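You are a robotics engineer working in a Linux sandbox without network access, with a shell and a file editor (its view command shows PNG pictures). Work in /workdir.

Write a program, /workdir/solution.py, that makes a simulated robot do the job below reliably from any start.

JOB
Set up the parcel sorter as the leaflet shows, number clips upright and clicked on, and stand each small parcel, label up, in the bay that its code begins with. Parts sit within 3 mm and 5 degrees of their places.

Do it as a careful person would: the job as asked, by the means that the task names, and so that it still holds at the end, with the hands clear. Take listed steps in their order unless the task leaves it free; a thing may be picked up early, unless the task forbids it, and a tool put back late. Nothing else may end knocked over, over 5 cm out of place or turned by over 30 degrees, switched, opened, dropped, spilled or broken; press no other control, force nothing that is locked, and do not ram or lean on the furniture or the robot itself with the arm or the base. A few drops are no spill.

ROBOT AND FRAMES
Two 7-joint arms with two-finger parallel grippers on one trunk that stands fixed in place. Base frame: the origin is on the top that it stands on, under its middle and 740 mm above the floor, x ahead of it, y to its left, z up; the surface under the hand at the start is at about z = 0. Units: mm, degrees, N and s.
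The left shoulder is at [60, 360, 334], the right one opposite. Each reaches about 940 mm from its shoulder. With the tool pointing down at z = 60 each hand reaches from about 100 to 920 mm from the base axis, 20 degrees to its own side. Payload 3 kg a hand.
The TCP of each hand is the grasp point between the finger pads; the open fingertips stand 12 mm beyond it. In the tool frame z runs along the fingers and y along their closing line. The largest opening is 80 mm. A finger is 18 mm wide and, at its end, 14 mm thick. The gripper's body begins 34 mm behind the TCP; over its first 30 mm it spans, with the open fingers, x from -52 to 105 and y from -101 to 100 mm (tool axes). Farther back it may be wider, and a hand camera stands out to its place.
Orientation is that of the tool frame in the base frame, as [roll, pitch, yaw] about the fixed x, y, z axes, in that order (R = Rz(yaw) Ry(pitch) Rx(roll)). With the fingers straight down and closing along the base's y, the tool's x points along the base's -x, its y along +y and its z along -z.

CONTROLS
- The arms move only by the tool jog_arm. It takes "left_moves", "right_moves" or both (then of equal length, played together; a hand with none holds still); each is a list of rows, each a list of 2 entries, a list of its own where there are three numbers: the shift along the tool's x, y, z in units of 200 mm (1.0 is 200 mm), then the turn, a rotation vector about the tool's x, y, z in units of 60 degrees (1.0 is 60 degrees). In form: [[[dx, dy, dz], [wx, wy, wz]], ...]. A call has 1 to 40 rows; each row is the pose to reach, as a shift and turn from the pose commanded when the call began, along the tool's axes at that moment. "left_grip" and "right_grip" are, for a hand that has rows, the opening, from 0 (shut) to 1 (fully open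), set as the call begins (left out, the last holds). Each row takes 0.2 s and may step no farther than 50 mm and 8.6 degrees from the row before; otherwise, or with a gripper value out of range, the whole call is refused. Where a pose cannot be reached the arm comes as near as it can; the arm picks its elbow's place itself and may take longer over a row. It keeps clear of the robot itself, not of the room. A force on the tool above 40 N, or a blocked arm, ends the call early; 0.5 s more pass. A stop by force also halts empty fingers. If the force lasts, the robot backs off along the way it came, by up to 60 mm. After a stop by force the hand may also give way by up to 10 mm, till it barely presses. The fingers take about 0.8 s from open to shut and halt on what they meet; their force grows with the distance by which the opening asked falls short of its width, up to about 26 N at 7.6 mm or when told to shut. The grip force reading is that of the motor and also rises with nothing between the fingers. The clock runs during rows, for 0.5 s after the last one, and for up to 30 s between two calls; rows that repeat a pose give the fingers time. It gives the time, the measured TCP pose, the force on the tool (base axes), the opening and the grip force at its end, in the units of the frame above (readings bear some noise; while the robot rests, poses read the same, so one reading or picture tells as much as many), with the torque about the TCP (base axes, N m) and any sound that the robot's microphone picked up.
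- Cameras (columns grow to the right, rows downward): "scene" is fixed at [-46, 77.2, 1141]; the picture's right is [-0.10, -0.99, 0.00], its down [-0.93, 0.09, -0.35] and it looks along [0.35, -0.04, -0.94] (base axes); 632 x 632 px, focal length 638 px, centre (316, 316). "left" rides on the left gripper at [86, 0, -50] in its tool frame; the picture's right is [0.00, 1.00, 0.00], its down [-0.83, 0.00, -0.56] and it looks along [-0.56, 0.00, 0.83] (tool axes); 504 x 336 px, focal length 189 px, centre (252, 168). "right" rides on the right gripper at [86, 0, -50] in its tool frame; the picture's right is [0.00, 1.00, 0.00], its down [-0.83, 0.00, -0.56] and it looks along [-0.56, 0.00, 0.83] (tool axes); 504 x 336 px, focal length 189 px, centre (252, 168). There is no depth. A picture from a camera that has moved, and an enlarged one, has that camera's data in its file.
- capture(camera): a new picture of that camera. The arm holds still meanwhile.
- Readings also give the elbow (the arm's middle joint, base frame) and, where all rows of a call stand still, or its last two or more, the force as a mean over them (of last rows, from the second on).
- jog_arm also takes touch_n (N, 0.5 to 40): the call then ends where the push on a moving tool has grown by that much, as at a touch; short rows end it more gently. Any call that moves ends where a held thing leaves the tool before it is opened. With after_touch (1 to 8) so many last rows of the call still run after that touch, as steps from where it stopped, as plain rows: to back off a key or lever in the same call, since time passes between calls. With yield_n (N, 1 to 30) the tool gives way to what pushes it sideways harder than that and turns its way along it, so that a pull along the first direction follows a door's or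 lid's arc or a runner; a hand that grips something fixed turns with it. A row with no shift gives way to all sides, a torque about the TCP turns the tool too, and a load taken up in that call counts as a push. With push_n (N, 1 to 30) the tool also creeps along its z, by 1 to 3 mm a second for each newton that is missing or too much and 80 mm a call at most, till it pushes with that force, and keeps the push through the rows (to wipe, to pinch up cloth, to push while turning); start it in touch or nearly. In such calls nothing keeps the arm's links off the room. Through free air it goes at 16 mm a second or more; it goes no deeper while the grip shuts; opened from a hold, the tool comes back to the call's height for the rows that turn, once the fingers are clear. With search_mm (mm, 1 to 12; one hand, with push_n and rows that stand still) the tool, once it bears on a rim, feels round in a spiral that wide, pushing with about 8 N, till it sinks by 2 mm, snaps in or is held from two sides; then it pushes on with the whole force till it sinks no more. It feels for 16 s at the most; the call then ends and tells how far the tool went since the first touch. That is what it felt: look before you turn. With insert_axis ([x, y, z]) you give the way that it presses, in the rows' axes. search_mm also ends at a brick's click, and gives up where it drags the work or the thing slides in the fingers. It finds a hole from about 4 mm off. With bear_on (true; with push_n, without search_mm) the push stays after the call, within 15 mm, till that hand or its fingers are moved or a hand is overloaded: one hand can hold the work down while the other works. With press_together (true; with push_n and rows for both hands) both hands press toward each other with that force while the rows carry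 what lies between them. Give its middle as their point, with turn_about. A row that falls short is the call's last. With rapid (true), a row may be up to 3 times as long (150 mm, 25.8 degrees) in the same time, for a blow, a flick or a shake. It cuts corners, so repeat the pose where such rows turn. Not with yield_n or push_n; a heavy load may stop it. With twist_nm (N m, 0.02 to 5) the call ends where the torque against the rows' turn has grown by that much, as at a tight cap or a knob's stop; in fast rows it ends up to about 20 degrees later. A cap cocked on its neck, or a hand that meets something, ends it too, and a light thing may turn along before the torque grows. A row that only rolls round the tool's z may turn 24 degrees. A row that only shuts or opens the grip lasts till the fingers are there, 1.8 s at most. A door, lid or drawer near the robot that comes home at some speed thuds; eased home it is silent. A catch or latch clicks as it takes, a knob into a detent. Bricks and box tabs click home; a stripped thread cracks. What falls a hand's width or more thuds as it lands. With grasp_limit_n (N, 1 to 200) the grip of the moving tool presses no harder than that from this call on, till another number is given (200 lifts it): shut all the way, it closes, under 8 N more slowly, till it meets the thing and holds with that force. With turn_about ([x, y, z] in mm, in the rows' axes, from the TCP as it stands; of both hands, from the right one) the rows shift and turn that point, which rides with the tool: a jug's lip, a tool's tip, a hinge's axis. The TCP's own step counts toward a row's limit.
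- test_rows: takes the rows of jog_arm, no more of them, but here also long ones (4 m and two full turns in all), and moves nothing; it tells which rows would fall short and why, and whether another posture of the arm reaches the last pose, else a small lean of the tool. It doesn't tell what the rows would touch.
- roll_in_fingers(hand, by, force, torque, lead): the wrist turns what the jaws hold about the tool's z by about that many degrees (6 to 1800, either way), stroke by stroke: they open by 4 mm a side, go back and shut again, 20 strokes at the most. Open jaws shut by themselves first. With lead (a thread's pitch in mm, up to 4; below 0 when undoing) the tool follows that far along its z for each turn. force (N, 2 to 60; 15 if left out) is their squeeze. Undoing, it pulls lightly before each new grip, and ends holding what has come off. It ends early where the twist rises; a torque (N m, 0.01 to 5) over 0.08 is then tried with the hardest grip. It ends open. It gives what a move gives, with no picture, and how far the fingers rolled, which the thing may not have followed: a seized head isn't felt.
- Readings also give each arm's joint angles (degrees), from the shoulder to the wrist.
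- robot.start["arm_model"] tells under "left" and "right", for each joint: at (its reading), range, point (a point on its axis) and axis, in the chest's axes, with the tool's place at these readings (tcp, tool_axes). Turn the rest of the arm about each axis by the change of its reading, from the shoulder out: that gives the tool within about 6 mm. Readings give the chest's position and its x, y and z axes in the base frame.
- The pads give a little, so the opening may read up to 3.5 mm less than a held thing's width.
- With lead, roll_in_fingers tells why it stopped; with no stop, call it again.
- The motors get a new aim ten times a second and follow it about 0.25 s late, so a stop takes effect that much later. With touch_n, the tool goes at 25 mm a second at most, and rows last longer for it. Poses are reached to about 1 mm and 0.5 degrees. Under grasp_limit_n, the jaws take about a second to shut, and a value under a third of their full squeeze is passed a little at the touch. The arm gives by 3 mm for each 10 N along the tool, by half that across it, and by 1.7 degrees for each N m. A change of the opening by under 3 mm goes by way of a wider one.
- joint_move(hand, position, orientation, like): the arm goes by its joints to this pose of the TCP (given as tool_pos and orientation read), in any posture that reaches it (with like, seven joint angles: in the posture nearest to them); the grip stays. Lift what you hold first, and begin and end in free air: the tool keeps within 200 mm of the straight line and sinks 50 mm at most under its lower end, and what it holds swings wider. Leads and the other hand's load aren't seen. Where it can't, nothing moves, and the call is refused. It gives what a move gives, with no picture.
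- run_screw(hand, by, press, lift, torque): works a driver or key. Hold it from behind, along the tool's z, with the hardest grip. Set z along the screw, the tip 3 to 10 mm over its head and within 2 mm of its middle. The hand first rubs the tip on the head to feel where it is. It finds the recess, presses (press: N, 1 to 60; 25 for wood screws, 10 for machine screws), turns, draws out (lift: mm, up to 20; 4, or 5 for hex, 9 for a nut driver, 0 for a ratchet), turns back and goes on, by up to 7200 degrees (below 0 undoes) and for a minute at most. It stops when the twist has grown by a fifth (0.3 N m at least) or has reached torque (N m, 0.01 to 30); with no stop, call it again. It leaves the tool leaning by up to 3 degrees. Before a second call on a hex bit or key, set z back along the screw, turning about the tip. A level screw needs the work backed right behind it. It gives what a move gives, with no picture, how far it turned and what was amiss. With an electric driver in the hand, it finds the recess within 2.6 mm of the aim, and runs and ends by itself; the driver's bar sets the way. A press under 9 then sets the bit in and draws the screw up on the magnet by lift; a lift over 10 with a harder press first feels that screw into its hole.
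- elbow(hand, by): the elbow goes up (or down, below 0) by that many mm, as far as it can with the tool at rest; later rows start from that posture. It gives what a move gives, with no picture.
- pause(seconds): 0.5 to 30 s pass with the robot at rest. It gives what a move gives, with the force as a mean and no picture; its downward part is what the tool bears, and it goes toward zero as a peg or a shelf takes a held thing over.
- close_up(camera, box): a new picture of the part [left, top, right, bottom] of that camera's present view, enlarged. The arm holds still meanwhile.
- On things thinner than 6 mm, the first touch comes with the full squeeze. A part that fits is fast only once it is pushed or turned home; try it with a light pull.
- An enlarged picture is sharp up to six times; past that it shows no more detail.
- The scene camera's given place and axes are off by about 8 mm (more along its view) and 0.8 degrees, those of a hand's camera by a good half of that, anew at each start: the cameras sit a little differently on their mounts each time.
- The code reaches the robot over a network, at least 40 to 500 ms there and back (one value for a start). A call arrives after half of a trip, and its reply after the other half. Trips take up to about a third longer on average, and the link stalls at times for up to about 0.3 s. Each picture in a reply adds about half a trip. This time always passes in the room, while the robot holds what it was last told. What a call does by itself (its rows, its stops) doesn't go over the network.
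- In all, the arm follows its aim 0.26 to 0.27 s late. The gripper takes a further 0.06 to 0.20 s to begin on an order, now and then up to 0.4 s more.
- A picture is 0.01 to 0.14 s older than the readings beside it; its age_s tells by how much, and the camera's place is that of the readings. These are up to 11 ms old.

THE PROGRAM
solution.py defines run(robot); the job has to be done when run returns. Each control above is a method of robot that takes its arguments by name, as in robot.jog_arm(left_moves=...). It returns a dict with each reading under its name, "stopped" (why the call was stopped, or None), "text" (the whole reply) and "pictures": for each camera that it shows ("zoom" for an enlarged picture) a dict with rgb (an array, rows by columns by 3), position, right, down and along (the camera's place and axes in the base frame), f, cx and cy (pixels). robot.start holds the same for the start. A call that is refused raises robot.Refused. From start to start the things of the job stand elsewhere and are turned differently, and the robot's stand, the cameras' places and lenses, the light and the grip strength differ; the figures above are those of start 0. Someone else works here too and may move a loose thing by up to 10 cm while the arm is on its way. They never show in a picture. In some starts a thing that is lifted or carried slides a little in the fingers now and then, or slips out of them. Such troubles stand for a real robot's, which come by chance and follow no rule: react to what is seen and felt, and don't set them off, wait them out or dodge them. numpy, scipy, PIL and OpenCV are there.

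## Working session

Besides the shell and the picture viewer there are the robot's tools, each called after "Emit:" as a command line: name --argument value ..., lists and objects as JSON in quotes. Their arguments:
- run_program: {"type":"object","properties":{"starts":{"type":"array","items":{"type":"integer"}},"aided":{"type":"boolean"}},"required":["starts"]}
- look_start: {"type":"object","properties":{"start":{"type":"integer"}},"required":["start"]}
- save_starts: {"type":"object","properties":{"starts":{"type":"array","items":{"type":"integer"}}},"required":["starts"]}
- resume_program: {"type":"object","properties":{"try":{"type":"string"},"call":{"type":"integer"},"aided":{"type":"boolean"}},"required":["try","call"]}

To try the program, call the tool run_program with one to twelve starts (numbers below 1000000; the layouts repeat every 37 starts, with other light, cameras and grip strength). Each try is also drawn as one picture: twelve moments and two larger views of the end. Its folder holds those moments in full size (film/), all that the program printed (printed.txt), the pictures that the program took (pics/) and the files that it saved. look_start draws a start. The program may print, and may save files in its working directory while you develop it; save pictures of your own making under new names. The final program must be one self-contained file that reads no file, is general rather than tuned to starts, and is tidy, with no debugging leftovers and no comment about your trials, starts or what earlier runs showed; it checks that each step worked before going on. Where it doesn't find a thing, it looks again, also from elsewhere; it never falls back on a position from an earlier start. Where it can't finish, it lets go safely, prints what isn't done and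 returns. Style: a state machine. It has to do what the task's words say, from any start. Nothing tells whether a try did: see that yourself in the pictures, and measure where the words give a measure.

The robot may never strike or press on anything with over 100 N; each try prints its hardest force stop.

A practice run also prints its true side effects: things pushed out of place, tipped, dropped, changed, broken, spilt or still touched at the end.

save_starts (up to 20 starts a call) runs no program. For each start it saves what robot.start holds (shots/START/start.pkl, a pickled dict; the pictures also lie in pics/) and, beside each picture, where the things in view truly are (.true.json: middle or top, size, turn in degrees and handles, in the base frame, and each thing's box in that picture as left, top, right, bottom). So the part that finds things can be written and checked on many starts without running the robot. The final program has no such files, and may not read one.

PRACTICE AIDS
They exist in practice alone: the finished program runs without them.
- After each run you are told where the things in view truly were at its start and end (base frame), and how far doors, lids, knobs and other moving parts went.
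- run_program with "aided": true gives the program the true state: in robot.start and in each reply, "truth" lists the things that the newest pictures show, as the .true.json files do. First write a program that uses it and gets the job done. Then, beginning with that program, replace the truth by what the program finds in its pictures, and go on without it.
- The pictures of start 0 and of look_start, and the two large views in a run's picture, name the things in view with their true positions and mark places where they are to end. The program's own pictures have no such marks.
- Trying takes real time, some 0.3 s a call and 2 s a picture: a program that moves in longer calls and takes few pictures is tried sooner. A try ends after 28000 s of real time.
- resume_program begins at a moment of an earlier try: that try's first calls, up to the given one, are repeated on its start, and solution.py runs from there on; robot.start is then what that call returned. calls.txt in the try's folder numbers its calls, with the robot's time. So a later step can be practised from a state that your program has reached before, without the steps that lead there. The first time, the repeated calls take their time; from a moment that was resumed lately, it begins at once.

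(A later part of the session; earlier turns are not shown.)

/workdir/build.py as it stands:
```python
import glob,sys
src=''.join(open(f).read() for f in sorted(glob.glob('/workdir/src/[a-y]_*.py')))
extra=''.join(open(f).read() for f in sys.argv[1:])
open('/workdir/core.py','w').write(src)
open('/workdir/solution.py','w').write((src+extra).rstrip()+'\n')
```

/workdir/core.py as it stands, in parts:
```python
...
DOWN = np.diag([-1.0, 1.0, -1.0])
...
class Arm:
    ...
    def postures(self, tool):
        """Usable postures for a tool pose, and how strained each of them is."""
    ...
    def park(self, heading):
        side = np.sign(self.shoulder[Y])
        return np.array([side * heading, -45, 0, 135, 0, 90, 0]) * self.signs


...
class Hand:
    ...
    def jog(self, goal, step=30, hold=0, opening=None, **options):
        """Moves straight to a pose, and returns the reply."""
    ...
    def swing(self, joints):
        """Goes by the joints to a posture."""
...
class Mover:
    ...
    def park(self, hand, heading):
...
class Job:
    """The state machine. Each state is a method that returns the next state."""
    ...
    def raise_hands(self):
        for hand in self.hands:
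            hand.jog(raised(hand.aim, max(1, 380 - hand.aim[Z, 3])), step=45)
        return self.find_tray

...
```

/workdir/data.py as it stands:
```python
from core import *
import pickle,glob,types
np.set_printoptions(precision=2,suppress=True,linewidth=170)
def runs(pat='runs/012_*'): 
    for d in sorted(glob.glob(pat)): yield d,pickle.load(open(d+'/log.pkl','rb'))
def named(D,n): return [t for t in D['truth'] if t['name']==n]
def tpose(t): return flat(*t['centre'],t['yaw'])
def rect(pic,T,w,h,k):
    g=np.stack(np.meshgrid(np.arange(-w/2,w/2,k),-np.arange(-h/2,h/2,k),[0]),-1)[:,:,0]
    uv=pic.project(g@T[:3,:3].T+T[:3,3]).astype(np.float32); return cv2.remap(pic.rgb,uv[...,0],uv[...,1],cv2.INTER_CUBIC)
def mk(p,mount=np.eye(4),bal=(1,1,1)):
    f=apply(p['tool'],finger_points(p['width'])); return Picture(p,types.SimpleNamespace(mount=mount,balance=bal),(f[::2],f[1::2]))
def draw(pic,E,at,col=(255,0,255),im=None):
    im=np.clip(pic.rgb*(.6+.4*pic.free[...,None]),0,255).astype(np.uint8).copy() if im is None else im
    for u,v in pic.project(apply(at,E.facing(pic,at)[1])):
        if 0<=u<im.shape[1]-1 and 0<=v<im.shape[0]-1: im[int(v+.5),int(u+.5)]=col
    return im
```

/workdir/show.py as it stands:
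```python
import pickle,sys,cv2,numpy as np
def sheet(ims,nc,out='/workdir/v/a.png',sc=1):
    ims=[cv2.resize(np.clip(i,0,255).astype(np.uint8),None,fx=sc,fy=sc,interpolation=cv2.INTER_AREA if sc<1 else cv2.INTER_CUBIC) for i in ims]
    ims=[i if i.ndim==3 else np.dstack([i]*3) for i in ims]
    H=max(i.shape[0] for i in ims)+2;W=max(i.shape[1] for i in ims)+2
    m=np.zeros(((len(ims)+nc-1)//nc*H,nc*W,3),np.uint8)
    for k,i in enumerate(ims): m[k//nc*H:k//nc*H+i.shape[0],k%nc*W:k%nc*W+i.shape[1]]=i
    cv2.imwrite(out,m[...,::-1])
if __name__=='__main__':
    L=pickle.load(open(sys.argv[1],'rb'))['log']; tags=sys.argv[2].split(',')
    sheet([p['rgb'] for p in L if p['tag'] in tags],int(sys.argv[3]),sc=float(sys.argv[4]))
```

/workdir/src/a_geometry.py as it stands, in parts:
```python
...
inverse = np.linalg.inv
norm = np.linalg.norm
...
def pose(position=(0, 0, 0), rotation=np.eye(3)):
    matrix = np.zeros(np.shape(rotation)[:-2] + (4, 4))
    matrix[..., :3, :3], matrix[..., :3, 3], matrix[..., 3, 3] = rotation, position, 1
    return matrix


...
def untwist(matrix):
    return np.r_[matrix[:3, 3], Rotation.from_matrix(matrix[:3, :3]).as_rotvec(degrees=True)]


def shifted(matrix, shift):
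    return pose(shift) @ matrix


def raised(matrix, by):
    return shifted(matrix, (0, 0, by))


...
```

```bash
cd /workdir && grep -n "^survey" -m1 runs/013_start123/trace.txt; awk '/^calibrate/{f=1} f' runs/013_start123/trace.txt | grep -v "pic[0-9]" | cut -c1-260 | head -100
```

```text
52:survey  -> None cpu12.6
calibrate -> None cpu0.5
    tray P[311.2 104.5  -0. ][-0.  0.  0.] leaflet None [-2.2  2.1 -3.2 -0.2  0.  -0.1] [-0.   1.5 -7.4 -0.7 -0.1 -0.1]
  #22 t52 joint l [428.4 106.7 425.2] w 79.9 F [-0.5  0.   0.4]   
  #24 t56 joint l [462.4  31.3 425.1] w 79.9 F [ 0.1 -0.6  0. ]   
  #26 t62 joint l [464.9 180.9 424.7] w 79.9 F [-0.5  0.8  0.7]   
find_leaflet -> None cpu6.7
  #28 t66 joint l [446.1 477.1 435.7] w 79.9 F [-0.9 -0.5  0. ]   
  #38 t76 joint l [295.9 206.  436.5] w 79.9 F [0.8 0.5 0.1]   
survey  -> None cpu12.6
    tray P[311.2 104.5  -0. ][-0.  0.  0.] leaflet P[525.3  70.5   0. ][-0.   0.  -4.6] [-2.2  2.1 -3.2 -0.2  0.  -0.1] [-0.   1.5 -7.4 -0.7 -0.1 -0.1]
    short divider 1 [297. 338.  22.   0.]; short divider 2 [297. 375.  22.   0.]; short divider 3 [297. 413.  22.   0.]; short divider 4 [297. 451.  22.   0.]; long divider [466. 106.  22.  90.]; clip 1 [460. 316.  10. 152.]; clip 2 [ 497.  550.   10. -104.]; 
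direct short divider 1 P[296.8 337.6  22. ][-0.   0.   0.1]   -> T(short divider 1 right grasp P[25.  0. 12.][180.   0. 180.] cost 1.0 pick 0.0 open 17 put 0.4 open 13 goal P[311.1 260.5  23.8][   0.   -0. -180.]) cpu0.7
  #48 t88 joint l [356.7 439.8 491.8] w 79.9 F [-0.4 -0.9  0.8]   
  #49 t93 joint r [321.5 338.2 102.2] w 80.0 F [-0.1  0.1 -0.4]   
confirm right short divider 1 P[296.8 337.6  22. ][-0.   0.   0.1] -> P[296.  338.8  22. ][-0.  0.  0.] cpu0.1
    truth short divider [296.0, 338.0, 22.0] 0.0 0 err [-0.   0.8 -0. ]
  #51 t95 jog_a r [321.5 338.3 102.1] w 16.5 F [-1.   0.1 -0.5] {'right_grip': 0.2125}  
  #52 t98 jog_a r [321.9 338.5  34.7] w 16.5 F [-0.5 -0.2  0. ] {'touch_n': 5}  
  #53 t99 jog_a r [322.  338.4  34.9] w 4.7 F [-0.1  0.6  0.7] {'right_grip': 0.0}  
  #54 t101 jog_a r [322.4 338.7 102.8] w 4.7 F [0.  0.1 0.3]   
take T(short divider 1 right grasp P[25.  0. 12.][180.   0. 180.] cost 1.0 pick 0.0 open 17 put 0.4 open 13 goal P[311.1 260.5  23.8][   0.   -0. -180.]) -> None cpu0.3
  #55 t103 joint r [322.7 338.4 192.8] w 4.7 F [ 0.4 -0.8 -1. ]   
  #56 t107 joint r [ 213.1 -625.8  491.2] w 4.7 F [-0.1  0.  -0.7]   
  #57 t111 joint l [  5.9 662.5 490.6] w 79.9 F [-1.1 -0.6  0.2]   
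  #58 t116 joint r [285.6 260.5 101.5] w 4.7 F [ 0.3  0.5 -1.1]   
held_pose right -> P[26.9  0.7 11.5][ 179.9    1.2 -179.9] cpu0.1
    slide [ 2.2  0.7 -1.   0.1 -1.2  0.1]
    truth short divider [311.0, 260.0, 89.0] 180.0 0 err [ 1.5 -0.3  0.9]
  #60 t117 jog_a r [283.2 261.4  77.1] w 4.7 F [-1.1 -0.1  0.3]   
  #61 t120 jog_a r [284.5 262.   37.5] w 4.7 F [1.8 1.9 1. ] {'touch_n': 6} stopped in row 12 (right hand): the force on the tool changed by as much as was asked; the commanded pose now lies on the row's line, as far along as the tool got 
  #62 t122 jog_a r [284.8 259.6  77.4] w 4.7 F [-0.8  0.6 -0.7]   
  #63 t125 jog_a r [284.6 261.7  37.9] w 4.7 F [ 1.   3.5 -0.8] {'touch_n': 6} stopped in row 12 (right hand): the force on the tool changed by as much as was asked; the commanded pose now lies on the row's line, as far along as the tool got 
  #64 t126 jog_a r [283.8 260.1  73.9] w 4.7 F [-0.1 -1.6 -0.8]   
  #65 t127 jog_a r [283.6 261.6  71.5] w 4.7 F [0.6 0.4 0.8] {'touch_n': 6} stopped in row 3 (right hand): the force on the tool changed by as much as was asked; the commanded pose now lies on the row's line, as far along as the tool got 
  #66 t128 jog_a r [284.4 259.   76.4] w 4.7 F [-0.2 -0.5 -0.7]   
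  #67 t129 jog_a r [284.4 259.   73. ] w 4.7 F [-0.1 -0.3 -0.5] {'touch_n': 6} stopped in row 3 (right hand): the force on the tool changed by as much as was asked; the commanded pose now lies on the row's line, as far along as the tool got 
  #68 t130 jog_a r [284.7 261.7  76.3] w 4.7 F [ 0.4 -0.3  0. ]   
  #69 t134 jog_a r [284.1 262.4  36.9] w 4.7 F [ 0.2 -0.3  0.7] {'touch_n': 6} stopped in row 12 (right hand): the force on the tool changed by as much as was asked; the commanded pose now lies on the row's line, as far along as the tool got 
  #70 t135 jog_a r [284.9 261.9  76.3] w 4.7 F [0.2 0.  0. ]   
  #71 t138 jog_a r [286.1 262.3  36.7] w 4.7 F [-1.4  0.7 -0.5] {'touch_n': 6} stopped in row 12 (right hand): the force on the tool changed by as much as was asked; the commanded pose now lies on the row's line, as far along as the tool got 
  #72 t140 jog_a r [287.2 261.8  36.8] w 13.3 F [0.  0.5 0.3] {'right_grip': 0.1625}  
  #73 t142 jog_a r [285.1 260.8 102.4] w 13.3 F [-0.3  0.4  0.3]   
  #74 t143 jog_a r [285.1 260.9 102.3] w 79.3 F [0.5 0.  0. ] {'right_grip': 1.0}  
confirm right short divider 1 P[311.1 260.5  23.8][   0.   -0. -180.] -> P[314.  261.6  23.8][   0.    -0.  -179.8] cpu0.1
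    truth short divider [312.0, 262.0, 24.0] -180.0 0 err [ 2.  -0.4 -0.2]
put T(short divider 1 right grasp P[25.  0. 12.][180.   0. 180.] cost 1.0 pick 0.0 open 17 put 0.4 open 13 goal P[311.1 260.5  23.8][   0.   -0. -180.]) -> None cpu1.0
direct short divider 2 P[296.8 375.4  22. ][-0.   0.   0.2]   -> T(short divider 2 right grasp P[25.  0. 18.][180. -15.   0.] cost 2.5 pick 2.5 open 17 put 0.7 open 13 goal P[311.2 156.5  23.8][   0.   -0. -180.]) cpu7.3
  #76 t154 joint l [356.2 439.4 491.1] w 79.9 F [1.  0.1 0.4]   
  #77 t156 joint r [285.8 260.5 158.1] w 79.3 F [-0.2 -0.6 -0.5]   
  #78 t158 joint r [207.8  61.9 398. ] w 79.3 F [ 0.1 -0.4  0.4]   
  #79 t159 joint r [ 83.2  85.9 397.6] w 79.3 F [-1.1  0.  -0.2]   
  #80 t162 joint r [322.1 375.3 158.1] w 79.3 F [-0.1 -0.3 -0.3]   
  #81 t164 joint r [321.5 375.5  88.3] w 79.3 F [-0.4  0.1 -0.2]   
confirm right short divider 2 P[296.8 375.4  22. ][-0.   0.   0.2] -> P[298.9 375.2  22. ][-0.  0. -0.] cpu0.1
    truth short divider [296.0, 376.0, 22.0] 0.0 0 err [ 2.9 -0.8 -0. ]
  #83 t165 jog_a r [324.5 375.1  88.4] w 17.4 F [ 0.  -0.3 -0.5] {'right_grip': 0.2125}  
  #84 t168 jog_a r [323.5 374.9  39.2] w 17.4 F [-0.6  1.6  1. ] {'touch_n': 5}  
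  #85 t169 jog_a r [323.7 375.   39.2] w 4.3 F [-0.1  0.9  0.5] {'right_grip': 0.0}  
  #86 t171 jog_a r [323.5 375.1  88.1] w 4.3 F [ 0.5  0.4 -0.5]   
take T(short divider 2 right grasp P[25.  0. 18.][180. -15.   0.] cost 2.5 pick 2.5 open 17 put 0.7 open 13 goal P[311.2 156.5  23.8][   0.   -0. -180.]) -> None cpu0.6
  #87 t173 joint r [323.3 375.  158. ] w 4.3 F [ 0.4  0.1 -0.2]   
  #88 t176 joint r [ 86.   85.8 398. ] w 4.3 F [-0.3 -0.8 -0.2]   
  #89 t182 joint r [ 283.  -746.4  398. ] w 4.3 F [-0.5 -0.5  0.5]   
  #90 t183 joint r [ 212.9 -625.9  490.6] w 4.3 F [-0.7 -0.1 -0.3]   
  #91 t187 joint l [  6.4 662.1 491.2] w 79.9 F [ 0.8 -0.9  0.3]   
  #92 t191 joint r [285.8 156.4 153.4] w 4.3 F [0.8 0.5 0.6]   
  #93 t192 joint r [286.1 156.9 107.4] w 4.3 F [ 0.7  0.4 -0.8]   
held_pose right -> P[-23.7   0.8   5.5][180.  -21.4   0. ] cpu0.1
    slide [ 6.2  0.8 -2.1 -0.  -6.4  0. ]
    truth short divider [313.0, 157.0, 89.0] 180.0 2 err [-5.5  0.7  6.9]
  #95 t194 jog_a r [288.5 157.1  81.4] w 4.4 F [-8.6  0.5  5.6]   
  #96 t196 jog_a r [291.5 155.8  51.9] w 4.9 F [0.4 0.5 0.8] {'touch_n': 6} stopped in row 10 (right hand): the force on the tool changed by as much as was asked; the commanded pose now lies on the row's line, as far along as the tool got 
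  #97 t197 jog_a r [290.8 153.3  79.1] w 4.9 F [ 0.4  0.7 -0.5]   
  #98 t200 jog_a r [290.8 156.4  52. ] w 4.9 F [-0.9  0.4  0.8] {'touch_n': 6} stopped in row 9 (right hand): the force on the tool changed by as much as was asked; the commanded pose now lies on the row's line, as far along as the tool got 
  #99 t201 jog_a r [292.5 155.5  78.8] w 4.9 F [-0.2 -0.6 -0.3]   
  #100 t203 jog_a r [292.  155.8  52. ] w 4.9 F [0.4 0.3 0.4] {'touch_n': 6} stopped in row 10 (right hand): the force on the tool changed by as much as was asked; the commanded pose now lies on the row's line, as far along as the tool got 
  #101 t204 jog_a r [290.8 156.4  79.4] w 4.9 F [0.1 0.1 0.4]   
  #102 t207 jog_a r [290.5 156.3  51.9] w 4.9 F [-0.6 -0.3  0.5] {'touch_n': 6} stopped in row 9 (right hand): the force on the tool changed by as much as was asked; the commanded pose now lies on the row's line, as far along as the tool got 
  #103 t208 jog_a r [290.5 153.7  77.8] w 4.9 F [-0.1 -0.5 -0.4]   
  #104 t211 jog_a r [290.4 154.8  52.5] w 4.9 F [-0.1  1.3  0.3] {'touch_n': 6} stopped in row 9 (right hand): the force on the tool changed by as much as was asked; the commanded pose now lies on the row's line, as far along as the tool got 
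  #105 t212 jog_a r [288.6 155.4  80.7] w 4.9 F [ 0.7 -0.8  0.1]   
  #106 t214 jog_a r [289.7 156.6  52.1] w 4.9 F [ 2.2 -0.2 -0.2] {'touch_n': 6} stopped in row 10 (right hand): the force on the tool changed by as much as was asked; the commanded pose now lies on the row's line, as far along as the tool got 
  #107 t216 jog_a r [293.2 155.5  77.3] w 4.9 F [-0.2 -0.3  0.3]   
  #108 t218 jog_a r [294.2 156.2  52.1] w 4.9 F [-0.1  1.1  1.5] {'touch_n': 6} stopped in row 9 (right hand): the force on the tool changed by as much as was asked; the commanded pose now lies on the row's line, as far along as the tool got 
put SETBACK short divider 2 does not go into its place
  #109 t219 jog_a r [293.  155.5  52.1] w 14.7 F [ 0.3 -0.5  0.8] {'right_grip': 0.18625}  
  #110 t220 jog_a r [295.3 155.9 112.3] w 14.7 F [-0.3  0.6 -1. ]   
  #111 t222 jog_a r [295.4 156.1 112.8] w 80.0 F [ 0.1 -0.1  0.8] {'right_grip': 1.0}  
recover ->  cpu0.0
  #112 t226 joint r [ 213.3 -625.6  491.1] w 80.0 F [-0.4 -0.6  0.5]   
  #113 t230 joint l [446.8 476.4 435.7] w 79.9 F [-0.7  0.3 -0.3]   
  #116 t233 joint l [296.6 206.6 436.1] w 79.9 F [ 0.8  1.  -0.2]   
  #119 t238 joint l [213.  626.  491.5] w 79.9 F [-0.5  0.   0.3]   
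  #120 t241 joint r [ 327.4 -325.   432.6] w 80.0 F [-0.3  0.   0.2]   
  #122 t244 joint r [297.1 -64.9 432.2] w 80.0 F [-0.3  0.5 -0.4]   
  #124 t247 joint r [ 587.  -275.4  432.6] w 80.0 F [-0.4 -0.1  0.2]   
  #126 t250 joint r [ 212.8 -625.5  491.1] w 80.0 F [-0.5 -0.6 -0.1]   
  #127 t254 joint l [586.3 437.2 435.6] w 79.9 F [-0.8 -0.5  0.6]   
  #129 t257 joint l [175.9 527.3 435.7] w 79.9 F [-0.6  0.5  0.5]   
  #132 t261 joint l [213.1 625.6 491.3] w 79.9 F [ 0.  -0.4  0.2]   
```

```bash
cd /workdir && cat grid.py | head -40; ls runs/008_start4 runs/009_start53 runs/007_start4; head -c 2500 runs/008_start4/printed.txt; sed -n '58,66p' runs/013_start123/calls.txt | cut -c1-400
```

```text
from cal import *
def gridded(cam,o,U,V,w,h,res=0.1,lab=(0,0),sg=(1,1),step=5,stretch=True):
    im,ok,X=cam.plane(np.array(o,float),np.array(U)*res,np.array(V)*res,int(w/res),int(h/res))
    im=im.astype(float)
    if stretch:
        lo,hi=np.percentile(im[ok],[1,stretch if stretch is not True else 99]); im=(im-lo)/(hi-lo)*255
    im=np.ascontiguousarray(np.clip(im,0,255).astype(np.uint8))
    for a in np.arange(0,w,step):
        for bb in np.arange(0,h,step): cv2.circle(im,(int(round(a/res)),int(round(bb/res))),1,(255,0,0),-1)
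    for a in np.arange(0,w,2*step): cv2.putText(im,'%g'%(lab[0]+sg[0]*a),(int(a/res),10),0,.4,(255,255,0))
    for a in np.arange(step,h,step): cv2.putText(im,'%g'%(lab[1]+sg[1]*a),(0,int(a/res)+4),0,.4,(255,255,0))
    return im
runs/007_start4:
calls.txt
film
film.png
pics
printed.txt
solution.py

runs/008_start4:
calls.txt
film
film.png
log.pkl
pics
printed.txt
solution.py

runs/009_start53:
calls.txt
film
film.png
log.pkl
pics
printed.txt
solution.py
run right 6 [ 400. -250.  280.] at [ 399.4 -249.2  281.2] [-0.  -0.1 -0. ] F [-1.0, -0.9, 0.2] None M [0.0, 0.06, -0.02] w 80.1 {} t 2.1 real 1.7
run left 9 [453. 353. 100.] at [453.6 352.3 100.9] [ 0.04  0.13 -0.1 ] F [-0.1, 0.8, 0.6] None M [-0.04, -0.05, 0.01] w 40.2 {} t 4.7 real 2.3
shot left [189, 126, 315, 210] real 1.2 (336, 504, 3)
run left 4 [453. 353.  16.] at [455.1 353.6  17.3] [0.04 0.13 0.1 ] F [0.1, 0.0, 0.3] None M [0.02, -0.04, -0.02] w 40.2 {} t 6.6 real 1.6
run left 1 [453. 353.  16.] at [455.  353.7  17.3] [-0.05  0.09  0.2 ] F [0.4, 0.8, 0.2] [0.26, -0.14, 0.22] M [-0.04, 0.0, -0.02] w 27.2 {} t 7.8 real 2.5
    truth {'name': 'number clip', 'centre': [455.0, 354.0, 10.0], 'size': [28.0, 17.0, 20.0], 'yaw': -153.0, 'tilt': 0, 'foot_top_z': [0.0, 20.0]}
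shot left [189, 200, 315, 284] real 1.3 (336, 504, 3)
run left 4 [453. 353. 100.] at [454.  352.4 101.3] [0.04 0.13 0.2 ] F [-0.6, -0.9, 0.3] None M [0.01, 0.02, -0.03] w 27.2 {} t 9.7 real 3.1
run left 9 [388.05  84.   100.  ] at [387.7  83.  100.5] [-0.1  0.1  0. ] F [1.0, 0.6, 0.1] None M [-0.02, 0.03, 0.01] w 27.2 {} t 12.4 real 5.0
    truth {'name': 'number clip', 'centre': [387.0, 83.0, 93.0], 'size': [28.0, 17.0, 20.0], 'yaw': -90.0, 'tilt': 0, 'foot_top_z': [83.0, 103.0]}
OFFSET [4, 0]
run left 2 [392.05  84.    72.  ] at [391.9  84.4  72.2] [-0.1  0.1  0. ] F [-0.2, 0.7, -0.1] None M [0.0, -0.01, -0.02] w 27.2 {} t 13.6 real 2.7
    truth {'name': 'number clip', 'centre': [391.0, 84.0, 65.0], 'size': [28.0, 17.0, 20.0], 'yaw': -90.0, 'tilt': 0, 'foot_top_z': [55.0, 75.0]}
shot left [189, 200, 315, 284] real 1.1 (336, 504, 3)
run left 9 [392.05  84.    55.  ] at [391.8  84.3  69.3] [-0.   0.1 -0. ] F [-0.2, -0.8, -1.2] None M [0.01, 0.03, -0.01] w 27.2 {'touch_n': 4} t 15.3 real 2.7
      stopped in row 3 (left hand): the force on the tool changed by as much as was asked; the commanded pose now lies on the row's line, as far along as the tool got {'stopped in row 3 (left hand)': "the force on the tool changed by as much as was asked; the commanded pose now lies on the row's line, as far along as the tool got"}
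    truth {'name': 'number clip', 'centre': [391.0, 84.0, 62.0], 'size': [28.0, 17.0, 20.0], 'yaw': -90.0, 'tilt': 0, 'foot_top_z': [52.0, 72.0]}
run left 3 [391.8  84.3  69.3] at [391.9  84.3  69.3] [-0.   0.1 -0. ] F [0.3, -0.3, -0.3] [0.12, 0.01, -0.03] M [0.04, 0.01, -0.02] w 27.2 {} t 16.6 real 2.0
OFFSET [0, 2.5]
run left 2 [388.05  86.5   72.  ] at [388.5  85.9  7158 115.6 s joint_move
59 115.8 s close_up
60 117.0 s jog_arm
61 120.2 s jog_arm
62 121.5 s jog_arm
63 124.7 s jog_arm
64 126.0 s jog_arm
65 127.3 s jog_arm
66 128.2 s jog_arm
```

```bash
cd /workdir && cat > dev_x.py <<'EOF'


def run(robot):
    np.set_printoptions(precision=2,suppress=True,linewidth=200)
    job=Job(robot); job.raise_hands(); L,R=job.hands; out=open('x.txt','w')
    job.mover.park(L,100)
    for P in((285,260,160),(400,-300,160)):
        T=pose(P,DOWN); q,s=R.arm.postures(T); q=q[s.argmin()]; R.swing(q)
        def rep(tag): print(tag,untwist(inverse(R.aim)@R.tool),R.joints,file=out)
        rep('joint')
        for k in range(2): R.jog(R.aim); rep('zero')
        for k in range(3):
            R.jog(raised(T,-40),step=15); rep('down')
            R.jog(T,step=15); rep('up  ')
        R.jog(T,hold=5); rep('hold')
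        for k in range(2):
            R.jog(raised(T,-40),step=4,touch_n=6); rep('down touch')
            R.jog(T,step=4,touch_n=6); rep('up   touch')
        for k in range(5):
            R.jog(shifted(T,(0,.5*(k+1),0))); rep('y+%.1f'%(.5*(k+1)))
        R.swing(q); rep('joint')
        for k in range(4):
            R.jog(raised(T,-3*(k+1))); rep('z-%d'%(3*k+3))
        for k in range(2):
            T2=raised(T,-40); q2,s=R.arm.postures(T2); R.swing(q2[norm(q2-q,axis=1).argmin()]); rep('jdown')
            R.swing(q); rep('jup')
EOF
python build.py dev_x.py
```

```text
(no output)
```

Emit:
run_program --starts '[123]' --aided true

```text
start 123: the program ran to its end; ended at 81 s after 59 calls; force stops 0; side effects: none; picture: runs/014_start123/film.png
truly, at the start (base frame, mm): short divider middle [296.0, 452.0, 22.0], turned 0.0 degrees; short divider middle [296.0, 414.0, 22.0], turned 0.0 degrees; short divider middle [296.0, 376.0, 22.0], turned 0.0 degrees; short divider middle [296.0, 338.0, 22.0], turned 0.0 degrees; long divider middle [466.0, 105.0, 22.0], turned -90.0 degrees; small parcel middle [375.0, -145.0, 31.0], turned 165.0 degrees; small parcel middle [467.0, -263.0, 36.0], turned -117.0 degrees; small parcel middle [107.0, -131.0, 28.0], turned -164.0 degrees; small parcel middle [414.0, -431.0, 34.0], turned -57.0 degrees; small parcel middle [264.0, -158.0, 29.0], turned 63.0 degrees; small parcel middle [207.0, -268.0, 38.0], turned 10.0 degrees; number clip middle [459.0, 317.0, 10.0], turned 154.0 degrees; number clip middle [497.0, 550.0, 10.0], turned -104.0 degrees; number clip middle [172.0, 38.0, 10.0], turned -156.0 degrees; number clip middle [416.0, 236.0, 10.0], turned -119.0 degrees; number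 clip middle [514.0, 364.0, 10.0], turned 17.0 degrees
truly, at the end (base frame, mm): short divider middle [296.0, 452.0, 22.0], turned 0.0 degrees; short divider middle [296.0, 414.0, 22.0], turned 0.0 degrees; short divider middle [296.0, 376.0, 22.0], turned 0.0 degrees; short divider middle [296.0, 338.0, 22.0], turned 0.0 degrees; long divider middle [466.0, 105.0, 22.0], turned -90.0 degrees; small parcel middle [375.0, -145.0, 31.0], turned 165.0 degrees; small parcel middle [467.0, -263.0, 36.0], turned -117.0 degrees; small parcel middle [107.0, -131.0, 28.0], turned -164.0 degrees; small parcel middle [414.0, -431.0, 34.0], turned -57.0 degrees; small parcel middle [264.0, -158.0, 29.0], turned 63.0 degrees; number clip middle [459.0, 317.0, 10.0], turned 154.0 degrees; number clip middle [497.0, 550.0, 10.0], turned -104.0 degrees; number clip middle [172.0, 38.0, 10.0], turned -156.0 degrees; number clip middle [416.0, 236.0, 10.0], turned -119.0 degrees; number clip middle [514.0, 364.0, 10.0], turned 17.0 degrees; sorter leaflet middle [607.0, 63.0, 133.0], turned -94.0 degrees
```

```bash
cd /workdir && cat runs/014_start123/x.txt
```

```text
joint [ 0.4 -0.1  0.2 -0.   0.   0. ] [ 66.9  30.6   3.5 101.7  -2.5  47.8  71.6]
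zero [-0.1 -0.2  0.3 -0.   0.   0. ] [ 66.9  30.6   3.5 101.7  -2.4  47.8  71.5]
zero [-0.1 -0.2  0.3 -0.   0.   0. ] [ 66.9  30.6   3.5 101.7  -2.4  47.8  71.5]
down [ 0.3  1.4  0.2 -0.  -0.   0. ] [ 67.   34.7   3.4 101.6  -2.8  43.8  71.8]
up   [-0.4  1.5  0.9 -0.  -0.   0. ] [ 66.7  31.    3.7 101.3  -2.6  47.8  71.7]
down [ 0.  -0.5  0.2 -0.  -0.   0. ] [ 66.8  34.5   3.6 101.9  -3.   43.7  71.9]
up   [-0.6  2.4 -0.6 -0.  -0.   0. ] [ 66.6  30.9   3.9 101.   -2.7  48.1  71.8]
down [ 0.2 -0.7 -0.6 -0.  -0.   0. ] [ 66.6  34.3   3.8 102.1  -3.1  43.7  71.9]
up   [-2.1 -0.3 -0.6 -0.  -0.   0. ] [ 66.2  30.7   4.1 101.5  -2.8  47.9  71.6]
hold [-2.  -0.3 -0.4 -0.  -0.   0. ] [ 66.2  30.7   4.1 101.5  -2.8  47.9  71.6]
down touch [-0.1 -0.9  0.  -0.  -0.   0. ] [ 66.4  34.4   4.  102.1  -3.3  43.7  72. ]
up   touch [-0.6  0.2 -0.9 -0.  -0.   0. ] [ 66.2  30.6   4.3 101.6  -3.   47.9  71.8]
down touch [-1.   0.4 -0.1 -0.  -0.   0. ] [ 66.2  34.7   4.1 101.6  -3.4  43.9  72.1]
up   touch [-0.2 -0.3  0.6 -0.  -0.   0. ] [ 66.   30.7   4.5 101.7  -3.1  47.7  71.9]
y+0.5 [-0.2 -0.7  0.7 -0.  -0.   0. ] [ 66.   30.7   4.5 101.7  -3.1  47.8  71.9]
y+1.0 [-0.1  0.2  1.4 -0.  -0.   0. ] [ 66.1  31.    4.5 101.3  -3.1  47.8  72. ]
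y+1.5 [ 0.  -0.3  0.4 -0.  -0.   0. ] [ 66.1  30.9   4.5 101.3  -3.1  47.9  72. ]
y+2.0 [-0.7  0.7  0.2 -0.  -0.   0. ] [ 66.1  31.1   4.5 100.9  -3.1  48.1  72. ]
y+2.5 [ 0.5 -0.5  0.6 -0.  -0.   0. ] [ 66.1  31.    4.5 101.1  -3.1  48.   72.1]
joint [-0.5  0.3  0.3 -0.   0.   0. ] [ 66.   30.8   4.5 101.5  -3.1  47.8  71.9]
z-3 [ 0.6 -0.2  0.2 -0.  -0.   0. ] [ 66.1  31.    4.5 101.7  -3.2  47.5  72. ]
z-6 [ 0.1  0.5 -0.6 -0.  -0.   0. ] [ 66.   31.2   4.5 101.6  -3.2  47.3  72. ]
z-9 [-0.6  0.3 -0.2 -0.  -0.   0. ] [ 66.   31.6   4.5 101.6  -3.2  47.   72. ]
z-12 [-0.8  0.2  0.2 -0.  -0.   0. ] [ 66.   31.9   4.4 101.6  -3.2  46.6  72. ]
jdown [ 0.1 -0.1  0.3 -0.  -0.   0. ] [ 68.   34.5   2.3 101.9  -1.9  43.7  71.2]
jup [ 0.1 -0.4 -0.  -0.   0.   0. ] [ 67.8  30.5   2.5 101.8  -1.8  47.7  71.1]
jdown [ 0.3  0.1  0.4  0.1 -0.   0. ] [ 67.8  34.5   2.5 101.8  -2.   43.7  71.3]
jup [ 0.2  0.3 -0.4 -0.   0.   0. ] [ 67.6  30.6   2.8 101.6  -1.9  47.8  71.2]
joint [ 0.7 -0.5 -0.3 -0.3 -0.1  0.2] [  8.2 -15.5   1.9 166.    1.5  29.4   9. ]
zero [ 0.2  0.1 -0.5 -0.1 -0.1  0.2] [  8.2 -15.4   2.  165.8   1.3  29.5   9.2]
zero [ 0.2  0.1 -0.5 -0.1 -0.1  0.2] [  8.2 -15.4   2.  165.8   1.3  29.5   9.2]
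down [-1.5  0.4 -0.8 -0.1 -0.   0.2] [  8.   -6.6   2.2 165.9   1.1  20.7   9.4]
up   [-0.1 -1.3  0.4 -0.1 -0.1  0.2] [  8.  -15.2   2.  165.8   1.3  29.2   9. ]
down [-0.1 -0.4  1.1 -0.1 -0.   0.2] [  7.9  -6.5   2.2 166.2   1.1  20.3   9.2]
up   [-0.6 -1.6  1.7 -0.1 -0.1  0.2] [  7.9 -15.    2.1 165.8   1.4  29.    8.9]
down [ 0.1  1.2  2.3 -0.1 -0.   0.2] [  7.9  -6.1   2.5 166.1   1.2  19.9   9.5]
up   [ 1.1  0.1  0.6 -0.1 -0.1  0.2] [  8.  -15.4   2.3 166.    1.5  29.2   9.1]
hold [ 1.   0.1  0.8 -0.1 -0.1  0.2] [  8.  -15.3   2.3 166.    1.5  29.2   9.1]
down touch [-1.  -0.3 -1.4 -0.1 -0.   0.2] [  7.8  -6.9   2.5 166.    1.2  20.8   9.3]
up   touch [ 0.7 -0.6  0.  -0.1 -0.1  0.2] [  7.9 -15.5   2.3 166.    1.5  29.4   9. ]
down touch [-1.   1.3 -0.1 -0.1 -0.   0.2] [  7.8  -6.6   2.7 166.    1.2  20.6   9.4]
up   touch [ 0.7  0.6 -1.  -0.1 -0.1  0.2] [  7.9 -15.6   2.5 165.9   1.6  29.6   9.1]
y+0.5 [-0.5  0.3 -0.8 -0.1 -0.1  0.2] [  7.9 -15.4   2.5 165.7   1.6  29.6   9.1]
y+1.0 [ 0.   0.8 -0.8 -0.1 -0.1  0.2] [  8.  -15.4   2.6 165.8   1.7  29.6   9.3]
y+1.5 [ 0.   0.3 -0.8 -0.1 -0.1  0.2] [  8.  -15.4   2.6 165.8   1.7  29.6   9.3]
y+2.0 [ 0.  -0.2 -0.8 -0.1 -0.1  0.2] [  8.  -15.4   2.6 165.8   1.7  29.6   9.3]
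y+2.5 [ 0.5  0.1  0.4 -0.1 -0.1  0.2] [  8.1 -15.2   2.7 165.8   1.7  29.4   9.4]
joint [ 0.3 -0.6  0.2 -0.2 -0.1  0.2] [  7.8 -15.3   2.4 165.9   1.6  29.4   8.9]
z-3 [ 0.5  0.1  0.2 -0.1 -0.1  0.2] [  7.9 -14.7   2.5 166.    1.6  28.7   9.1]
z-6 [ 0.4  0.1 -0.2 -0.1 -0.   0.2] [  7.8 -14.2   2.5 166.    1.6  28.1   9. ]
z-9 [ 0.1 -0.1  0.  -0.1 -0.1  0.2] [  7.8 -13.5   2.5 166.    1.5  27.4   9. ]
z-12 [ 0.4  0.8 -0.7 -0.1 -0.1  0.2] [  7.9 -13.    2.6 166.1   1.6  26.8   9.2]
jdown [ 0.  -0.1 -0.4 -0.1 -0.   0.2] [  7.6  -6.8   2.6 166.1   1.3  20.6   9.2]
jup [ 0.2 -0.3 -0.3 -0.1 -0.1  0.2] [  7.8 -15.4   2.5 165.9   1.6  29.4   9. ]
jdown [ 0.1 -0.2  0.  -0.1 -0.   0.2] [  7.5  -6.7   2.7 166.1   1.3  20.5   9.2]
jup [-0.1  0.   0.1 -0.1 -0.1  0.2] [  7.7 -15.3   2.6 165.8   1.7  29.3   8.9]
```

```bash
cd /workdir && cat >> data.py <<'EOF'
def load(run):
    d=glob.glob('/workdir/runs/*'+run)[-1] if not run.startswith('runs') else run
    return pickle.load(open(d+'/log.pkl','rb'))
def pic(D,i):
    q=dict(D['pics'][i]); q['rgb']=cv2.imdecode(q['rgb'],1); p=mk(q,q['mount'],q['balance']); p.q=q; return p
class Fake:
    def __init__(s,D):
        s.start=dict(D['start']); s.start['pictures']=pickle.load(open('/workdir/shots/0/start.pkl','rb'))['pictures']
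        z=pickle.load(open('/workdir/shots/0/start.pkl','rb'))
        for k in z:
            if k.startswith(('left_','right_')): s.start[k]=z[k]
def jobof(D,w=0):
    job=Job(Fake(D)); W=job.world; W.tray,W.leaflet,P=D['worlds'][w]; W.surveyed=True
    for p,a in zip(W.parts,P): p.pose=a
    return job
EOF
cat > pv.py <<'EOF'
import sys
from data import *
from show import sheet
D=load(sys.argv[1]); sheet([cv2.putText(pic(D,int(i)).rgb.clip(0,255).astype(np.uint8),i,(5,20),0,.7,(255,0,255),2) for i in sys.argv[2].split(',')],int(sys.argv[3]) if len(sys.argv)>3 else 3,sc=float(sys.argv[4]) if len(sys.argv)>4 else 1)
EOF
grep -B1 -E "^(confirm|held_pose|find_leaflet)" runs/013_start123/trace.txt | grep pic | head -8; grep -B3 REFUSED runs/013_start123/trace.txt | grep -v pic | cut -c1-230 | head -24;  grep -B3 REFUSED runs/013_start124/trace.txt | grep -v pic | cut -c1-230 | head -12; python pv.py 013_start123 9,10,11,31,32,33,34,35,36
```

```text
  #27 pic11 capture
  #50 pic30 close_up
  #59 pic31 close_up
  #75 pic32 close_up
  #82 pic33 close_up
  #94 pic34 close_up
  #211 pic80 close_up
  #224 pic83 close_up
  #214 t432 jog_a l [295.8 414.7  33.4] w 4.6 F [ 0.5 -0.4 -0.5] {'left_grip': 0.0}  
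  #215 t434 jog_a l [296.6 414.5 102.7] w 4.6 F [ 0.3  1.2 -1.1]   
  #216 joint_move REFUSED it found no way there; nothing moved
--
  #227 t457 jog_a l [297.2 413.9  34.7] w 4.9 F [-0.6  0.5  0.6] {'left_grip': 0.0}  
  #228 t459 jog_a l [296.7 414.8 101. ] w 4.9 F [ 0.3 -0.4  0.2]   
  #229 joint_move REFUSED it found no way there; nothing moved
--
  #240 t481 jog_a l [298.4 413.3  33. ] w 4.8 F [ 0.3 -0.7  0.8] {'left_grip': 0.0}  
  #241 t483 jog_a l [295.7 412.3  82.9] w 4.8 F [0.1 0.7 0.5]   
  #242 joint_move REFUSED it found no way there; nothing moved
--
  #255 t517 jog_a l [275.7 451.5  34.8] w 4.6 F [-0.3  0.5  0.1] {'left_grip': 0.0}  
  #256 t519 jog_a l [277.2 452.4 101.2] w 4.6 F [ 0.5  0.3 -0.4]   
  #257 joint_move REFUSED it found no way there; nothing moved
--
  #524 t1012 jog_a l [173.3  38.2  18.8] w 16.6 F [0.2 1.  0.7] {'left_grip': 0.0}  
  #525 t1014 jog_a l [173.1  37.5  98.9] w 16.6 F [ 0.1  0.8 -0.2]   
  #526 joint_move REFUSED it found no way there; nothing moved
--
  #538 t1037 jog_a l [171.7  37.1  18. ] w 16.8 F [-0.8 -0.1 -0.9] {'left_grip': 0.0}  
  #539 t1039 jog_a l [172.5  37.3  96.8] w 16.8 F [ 0.5 -1.1 -0.2]   
  #540 joint_move REFUSED it found no way there; nothing moved
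--
  #448 t851 joint r [417.7 137.7 188.8] w 16.5 F [ 0.3 -0.8 -0.3]   
  #449 t855 joint r [ 388.8 -118.   188.5] w 16.5 F [0.2 0.8 1.3]   
  #450 joint_move REFUSED it found no way there; nothing moved
--
recover ->  cpu0.0
  #709 t1317 joint l [213.8 625.5 491.1] w 79.8 F [-0.2 -0.1  0.6]   
  #710 joint_move REFUSED it found no way there; nothing moved
take SETBACK the right arm cannot go that way (it found no way there; nothing moved)
recover ->  cpu0.0
  #711 joint_move REFUSED it found no way there; nothing moved
take SETBACK the right arm cannot go that way (it found no way there; nothing moved)
recover ->  cpu0.0
```

View /workdir/v/a.png

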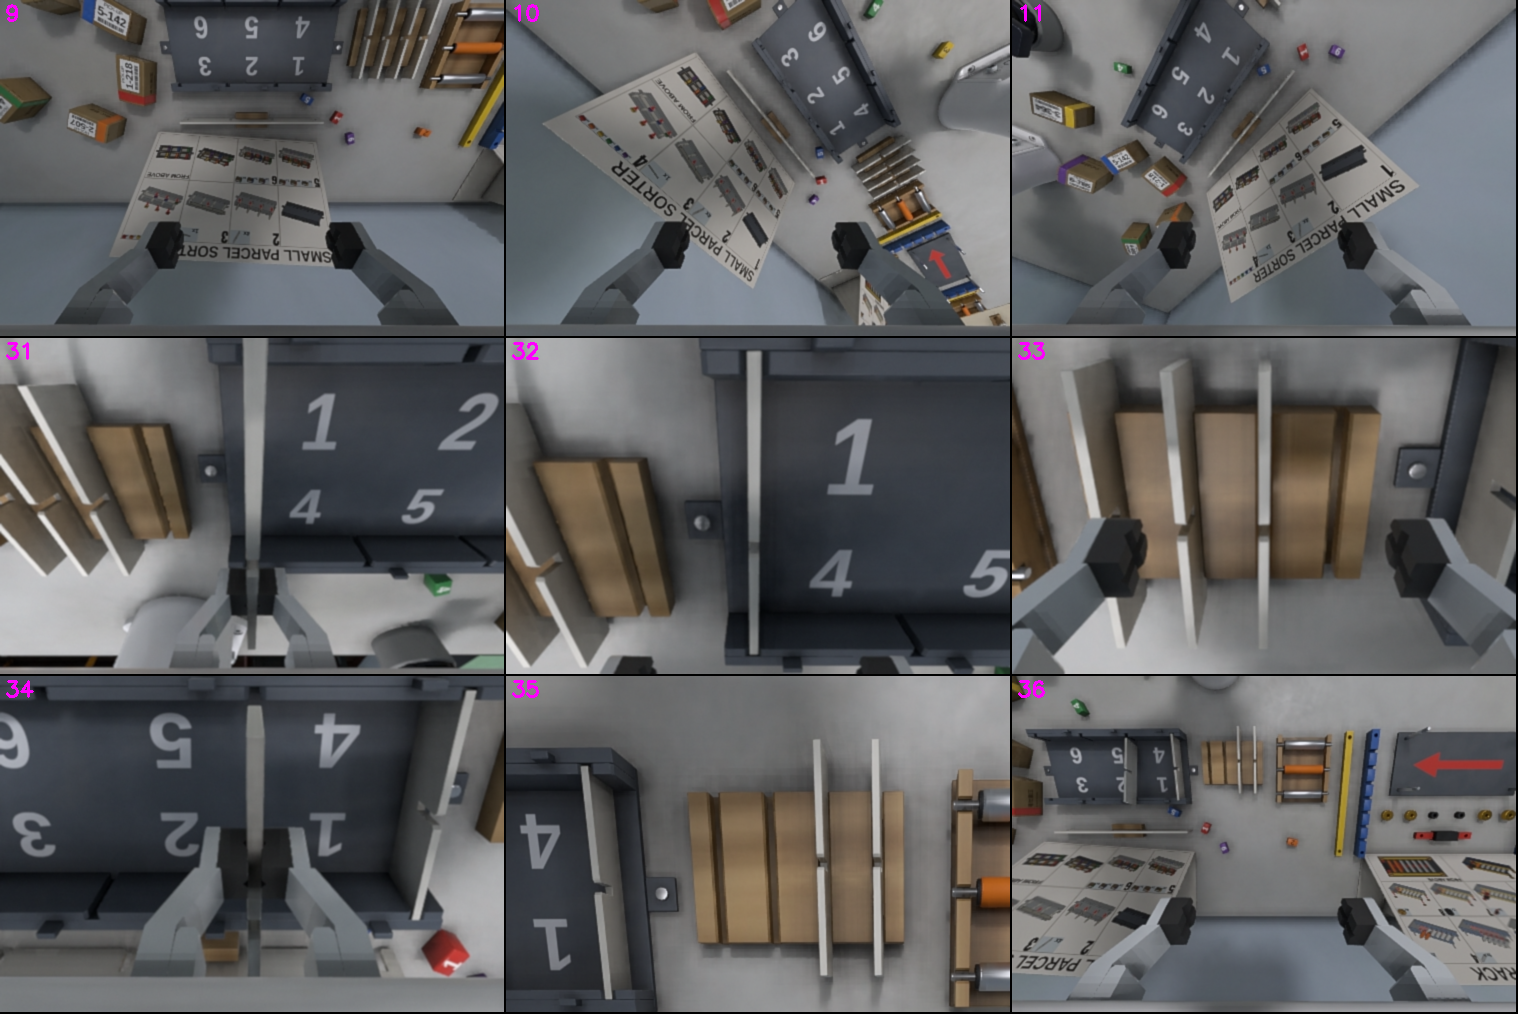

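```bash
cd /workdir && for r in 123 124; do grep -A2 -E "^held_pose" runs/013_start$r/trace.txt | grep -v "^--" | grep -v "#" | cut -c1-120 | paste - - - | cut -c1-260 | awk 'NR>2' | grep -v divider| head -12; done; grep -A12 -m1 "^take T(clip" runs/013_start124/trace.txt | cut -c1-200;  grep -A18 -m1 "^take T(parcel 1" runs/013_start124/trace.txt | cut -c1-200
```

```text
    slide [ 0.6 -0.2  1.1  0.2  1.5 -0. ]	    truth number clip [388.0, 236.0, 89.0] -90.0 0 err [-0.2 -0.6  0.2]	held_pose left -> P[ 0.5 -0.3  8.6][-180.    -0.2  179.7] cpu0.1
    slide [ 0.5 -0.3  0.1 -0.   0.2 -0.3]	    truth number clip [389.0, 133.0, 90.0] -90.0 0 err [-0.7 -0.1  0.1]	held_pose left -> P[-5.5 -0.6  7. ][ 179.9   -0.4 -179.7] cpu0.1
    slide [-0.6 -0.5 -1.5  0.1  0.4  0.3]	    truth number clip [174.0, 36.0, 10.0] -156.0 0 err [59.2 -8.4 81.2]	held_pose right -> P[ 0.2  1.2 28.3][179.5   0.3 179.7] cpu0.1
    slide [ 0.4  1.5  1.3  0.5 -0.3 -0.3]	    truth small parcel [348.0, 207.0, 128.0] -90.0 0 err [ 1.4  1.6 -0.4]	held_pose left -> P[ 0.9 -0.1 26.2][-179.5   -0.4  179.5] cpu0.1
    slide [ 0.7 -0.4  0.2 -0.5  0.4 -0.5]	    truth small parcel [348.0, 105.0, 134.0] -91.0 0 err [-0.5  0.6 -0.1]	held_pose left -> P[23.   0.  36.3][179.5 -10.9  -0. ] cpu0.1
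    slide [-0.8 -0.2  1.2 -0.5  4.1 -0.1]	    truth small parcel [348.0, 2.0, 126.0] -90.0 0 err [-0.3 -2.8 -0.2]	held_pose right -> P[-0.1  0.8 24.5][179.7   0.3   0.1] cpu0.1
    slide [-0.2  0.7  0.5 -0.3  0.3  0.1]	    truth small parcel [275.0, 210.0, 132.0] -90.0 0 err [-0.7 -1.5 -0.6]	held_pose left -> P[-6.8  0.3 29.8][-178.6   14.  -179.7] cpu0.1
    slide [ 0.8 -0.4 -0.8 -1.3  1.  -0. ]	    truth small parcel [275.0, 104.0, 127.0] -90.0 0 err [0.5 1.8 0.8]	held_pose left -> None cpu0.1
    truth small parcel [275.0, 2.0, 135.0] -91.0 0 err [-0.1 -2.   1.1]		
    truth number clip [389.0, -13.0, 89.0] -91.0 0 err [ 0.9 -1.6 -0.4]	held_pose right -> P[ 2.2 -0.8 13.6][179.9  23.8  -0.5] cpu0.1	    slide [-2.6 -0.8  2.6 -0.1 -1.2 -0.5]
    truth number clip [388.0, -219.0, 90.0] -91.0 0 err [ 0.5  0.4 -1.5]	held_pose left -> P[2.3 1.5 6.3][179.5   0.8  -0.4] cpu0.1	    slide [ 2.3  1.4  0.3 -0.5  0.8 -0.4]
    truth small parcel [348.0, -39.0, 130.0] -91.0 0 err [ 1.1 -2.9 -0.8]	held_pose right -> P[ 3.3 -0.1 25.8][179.2   0.5  -0.6] cpu0.1	    slide [ 3.1 -0.5 -0.2 -0.8  0.5 -0.5]
    truth small parcel [347.0, -147.0, 135.0] -91.0 0 err [ 1.  -2.2 -0.7]	held_pose right -> P[-1.1 -0.9 34.1][ 179.7   34.8 -179.8] cpu0.1	    slide [ 1.3 -0.7 -0.8  0.2  0.2  0.4]
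    truth small parcel [348.0, -249.0, 127.0] -90.0 0 err [-1.   0.2  0.2]	held_pose right -> P[-0.4 -0.6 30.3][178.2 -14.2  -0.5] cpu0.1	    slide [ 0.9 -1.5  0.8 -1.7  0.8 -0.9]
    truth small parcel [275.0, -145.0, 127.0] -90.0 0 err [ 0.2 -1.4 -0.1]		
take T(clip 1 right grasp P[0.  0.  8.5][180.   0.   0.] cost 0.3 pick 2.8 open 29 put 0.3 open 25 goal P[389.2 -13.7  52. ][  0.   -0.  -90.4]) -> None cpu0.2
  #433 t830 joint r [389.1 -13.9  98. ] w 16.8 F [-0.9  0.1 -0.6]   
  #434 pic170 close_up
held_pose right -> P[ 0.7 -0.8  9.4][179.9   0.8   0.6] cpu0.1
    slide [ 0.6 -0.9  0.9 -0.1  0.8  0.6]
    truth number clip [389.0, -13.0, 89.0] -91.0 0 err [ 0.9 -1.6 -0.4]
  #435 t831 jog_a r [389.8 -12.6  76.7] w 16.8 F [-0.3 -0.5  0.5]   
  #436 t834 jog_a r [387.8 -13.   61.3] w 16.8 F [-1.4  1.4  7.2] {'touch_n': 22}  snap
  #437 t835 jog_a r [387.8 -13.   61.3] w 16.8 F [0.1 1.3 0.4]   
  #438 t836 jog_a r [387.8 -13.1  61.2] w 24.8 F [-0.4  0.  -0.6] {'right_grip': 0.3125}  
  #439 t838 jog_a r [388.8 -13.2  99.7] w 24.8 F [ 0.3  0.2 -0.7]   
  #440 t839 jog_a r [388.8 -13.2  99.5] w 80.2 F [0.2 0.3 0.3] {'right_grip': 1.0}  
  #441 pic171 close_up
take T(parcel 1 right grasp P[ 0.  0. 27.][180. -15.   0.] cost 1.3 pick 0.2 open 65 put 1.6 open 61 goal P[348.5 -41.5  36.8][  0.   -0.  -90.4]) -> None cpu0.2
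  #625 t1157 joint r [348.  -41.1 156.2] w 52.5 F [ 0.2 -0.4 -0.5]   
  #626 pic257 close_up
held_pose right -> P[-6.2 -1.  26.3][179.8 -13.6  -0. ] cpu0.1
    slide [ 0.1 -1.2  0.  -0.2  1.4 -0.1]
    truth small parcel [348.0, -39.0, 130.0] -91.0 0 err [ 1.1 -2.9 -0.8]
  #627 t1158 jog_a r [347.9 -42.2 104.3] w 52.5 F [ 0.4  0.2 -0.6]   
  #628 t1161 jog_a r [347.7 -40.4  65.1] w 52.5 F [-0.6  1.1  0.3] {'touch_n': 6} stopped in row 12 (right hand): the force on the tool changed by as much as was asked; the commanded pose now lies on 
  #629 t1163 jog_a r [347.7 -40.4  65. ] w 60.6 F [ 0.4 -0.3 -0.2] {'right_grip': 0.7625}  
  #630 t1165 jog_a r [346.9 -40.4 157.7] w 60.6 F [0.4 0.2 1. ]   
  #631 t1166 jog_a r [347.  -40.3 157.7] w 79.6 F [-0.3  0.   0.5] {'right_grip': 1.0}  
  #632 pic258 close_up
confirm right parcel 1 P[348.5 -41.5  36.8][  0.   -0.  -90.4] -> P[348.6 -39.2  36.8][ -0.   -0.  -90.2] cpu0.1
    truth small parcel [348.0, -38.0, 37.0] -90.0 0 err [ 0.6 -1.2 -0.2]
put T(parcel 1 right grasp P[ 0.  0. 27.][180. -15.   0.] cost 1.3 pick 0.2 open 65 put 1.6 open 61 goal P[348.5 -41.5  36.8][  0.   -0.  -90.4]) -> None cpu0.3
direct parcel 2 P[ 429.1 -395.    36. ][  0.    0.  104.2]   -> T(parcel 2 right grasp P[ 0.  0. 26.][180.   0.   0.] cost 0.0 pick 0.6 open 61 put 1.4 open 57 goal P[ 347.9 -145.4   41.8][  0.   -0. 
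  #633 t1169 joint r [ 429.3 -395.5  159.8] w 79.6 F [-0.7  0.5 -0.7]   
  #634 pic259 close_up
confirm right parcel 2 P[ 429.1 -395.    36. ][  0.    0.  104.2] -> P[ 429.8 -391.5   36. ][  0.    0.  104.7] cpu0.1
```

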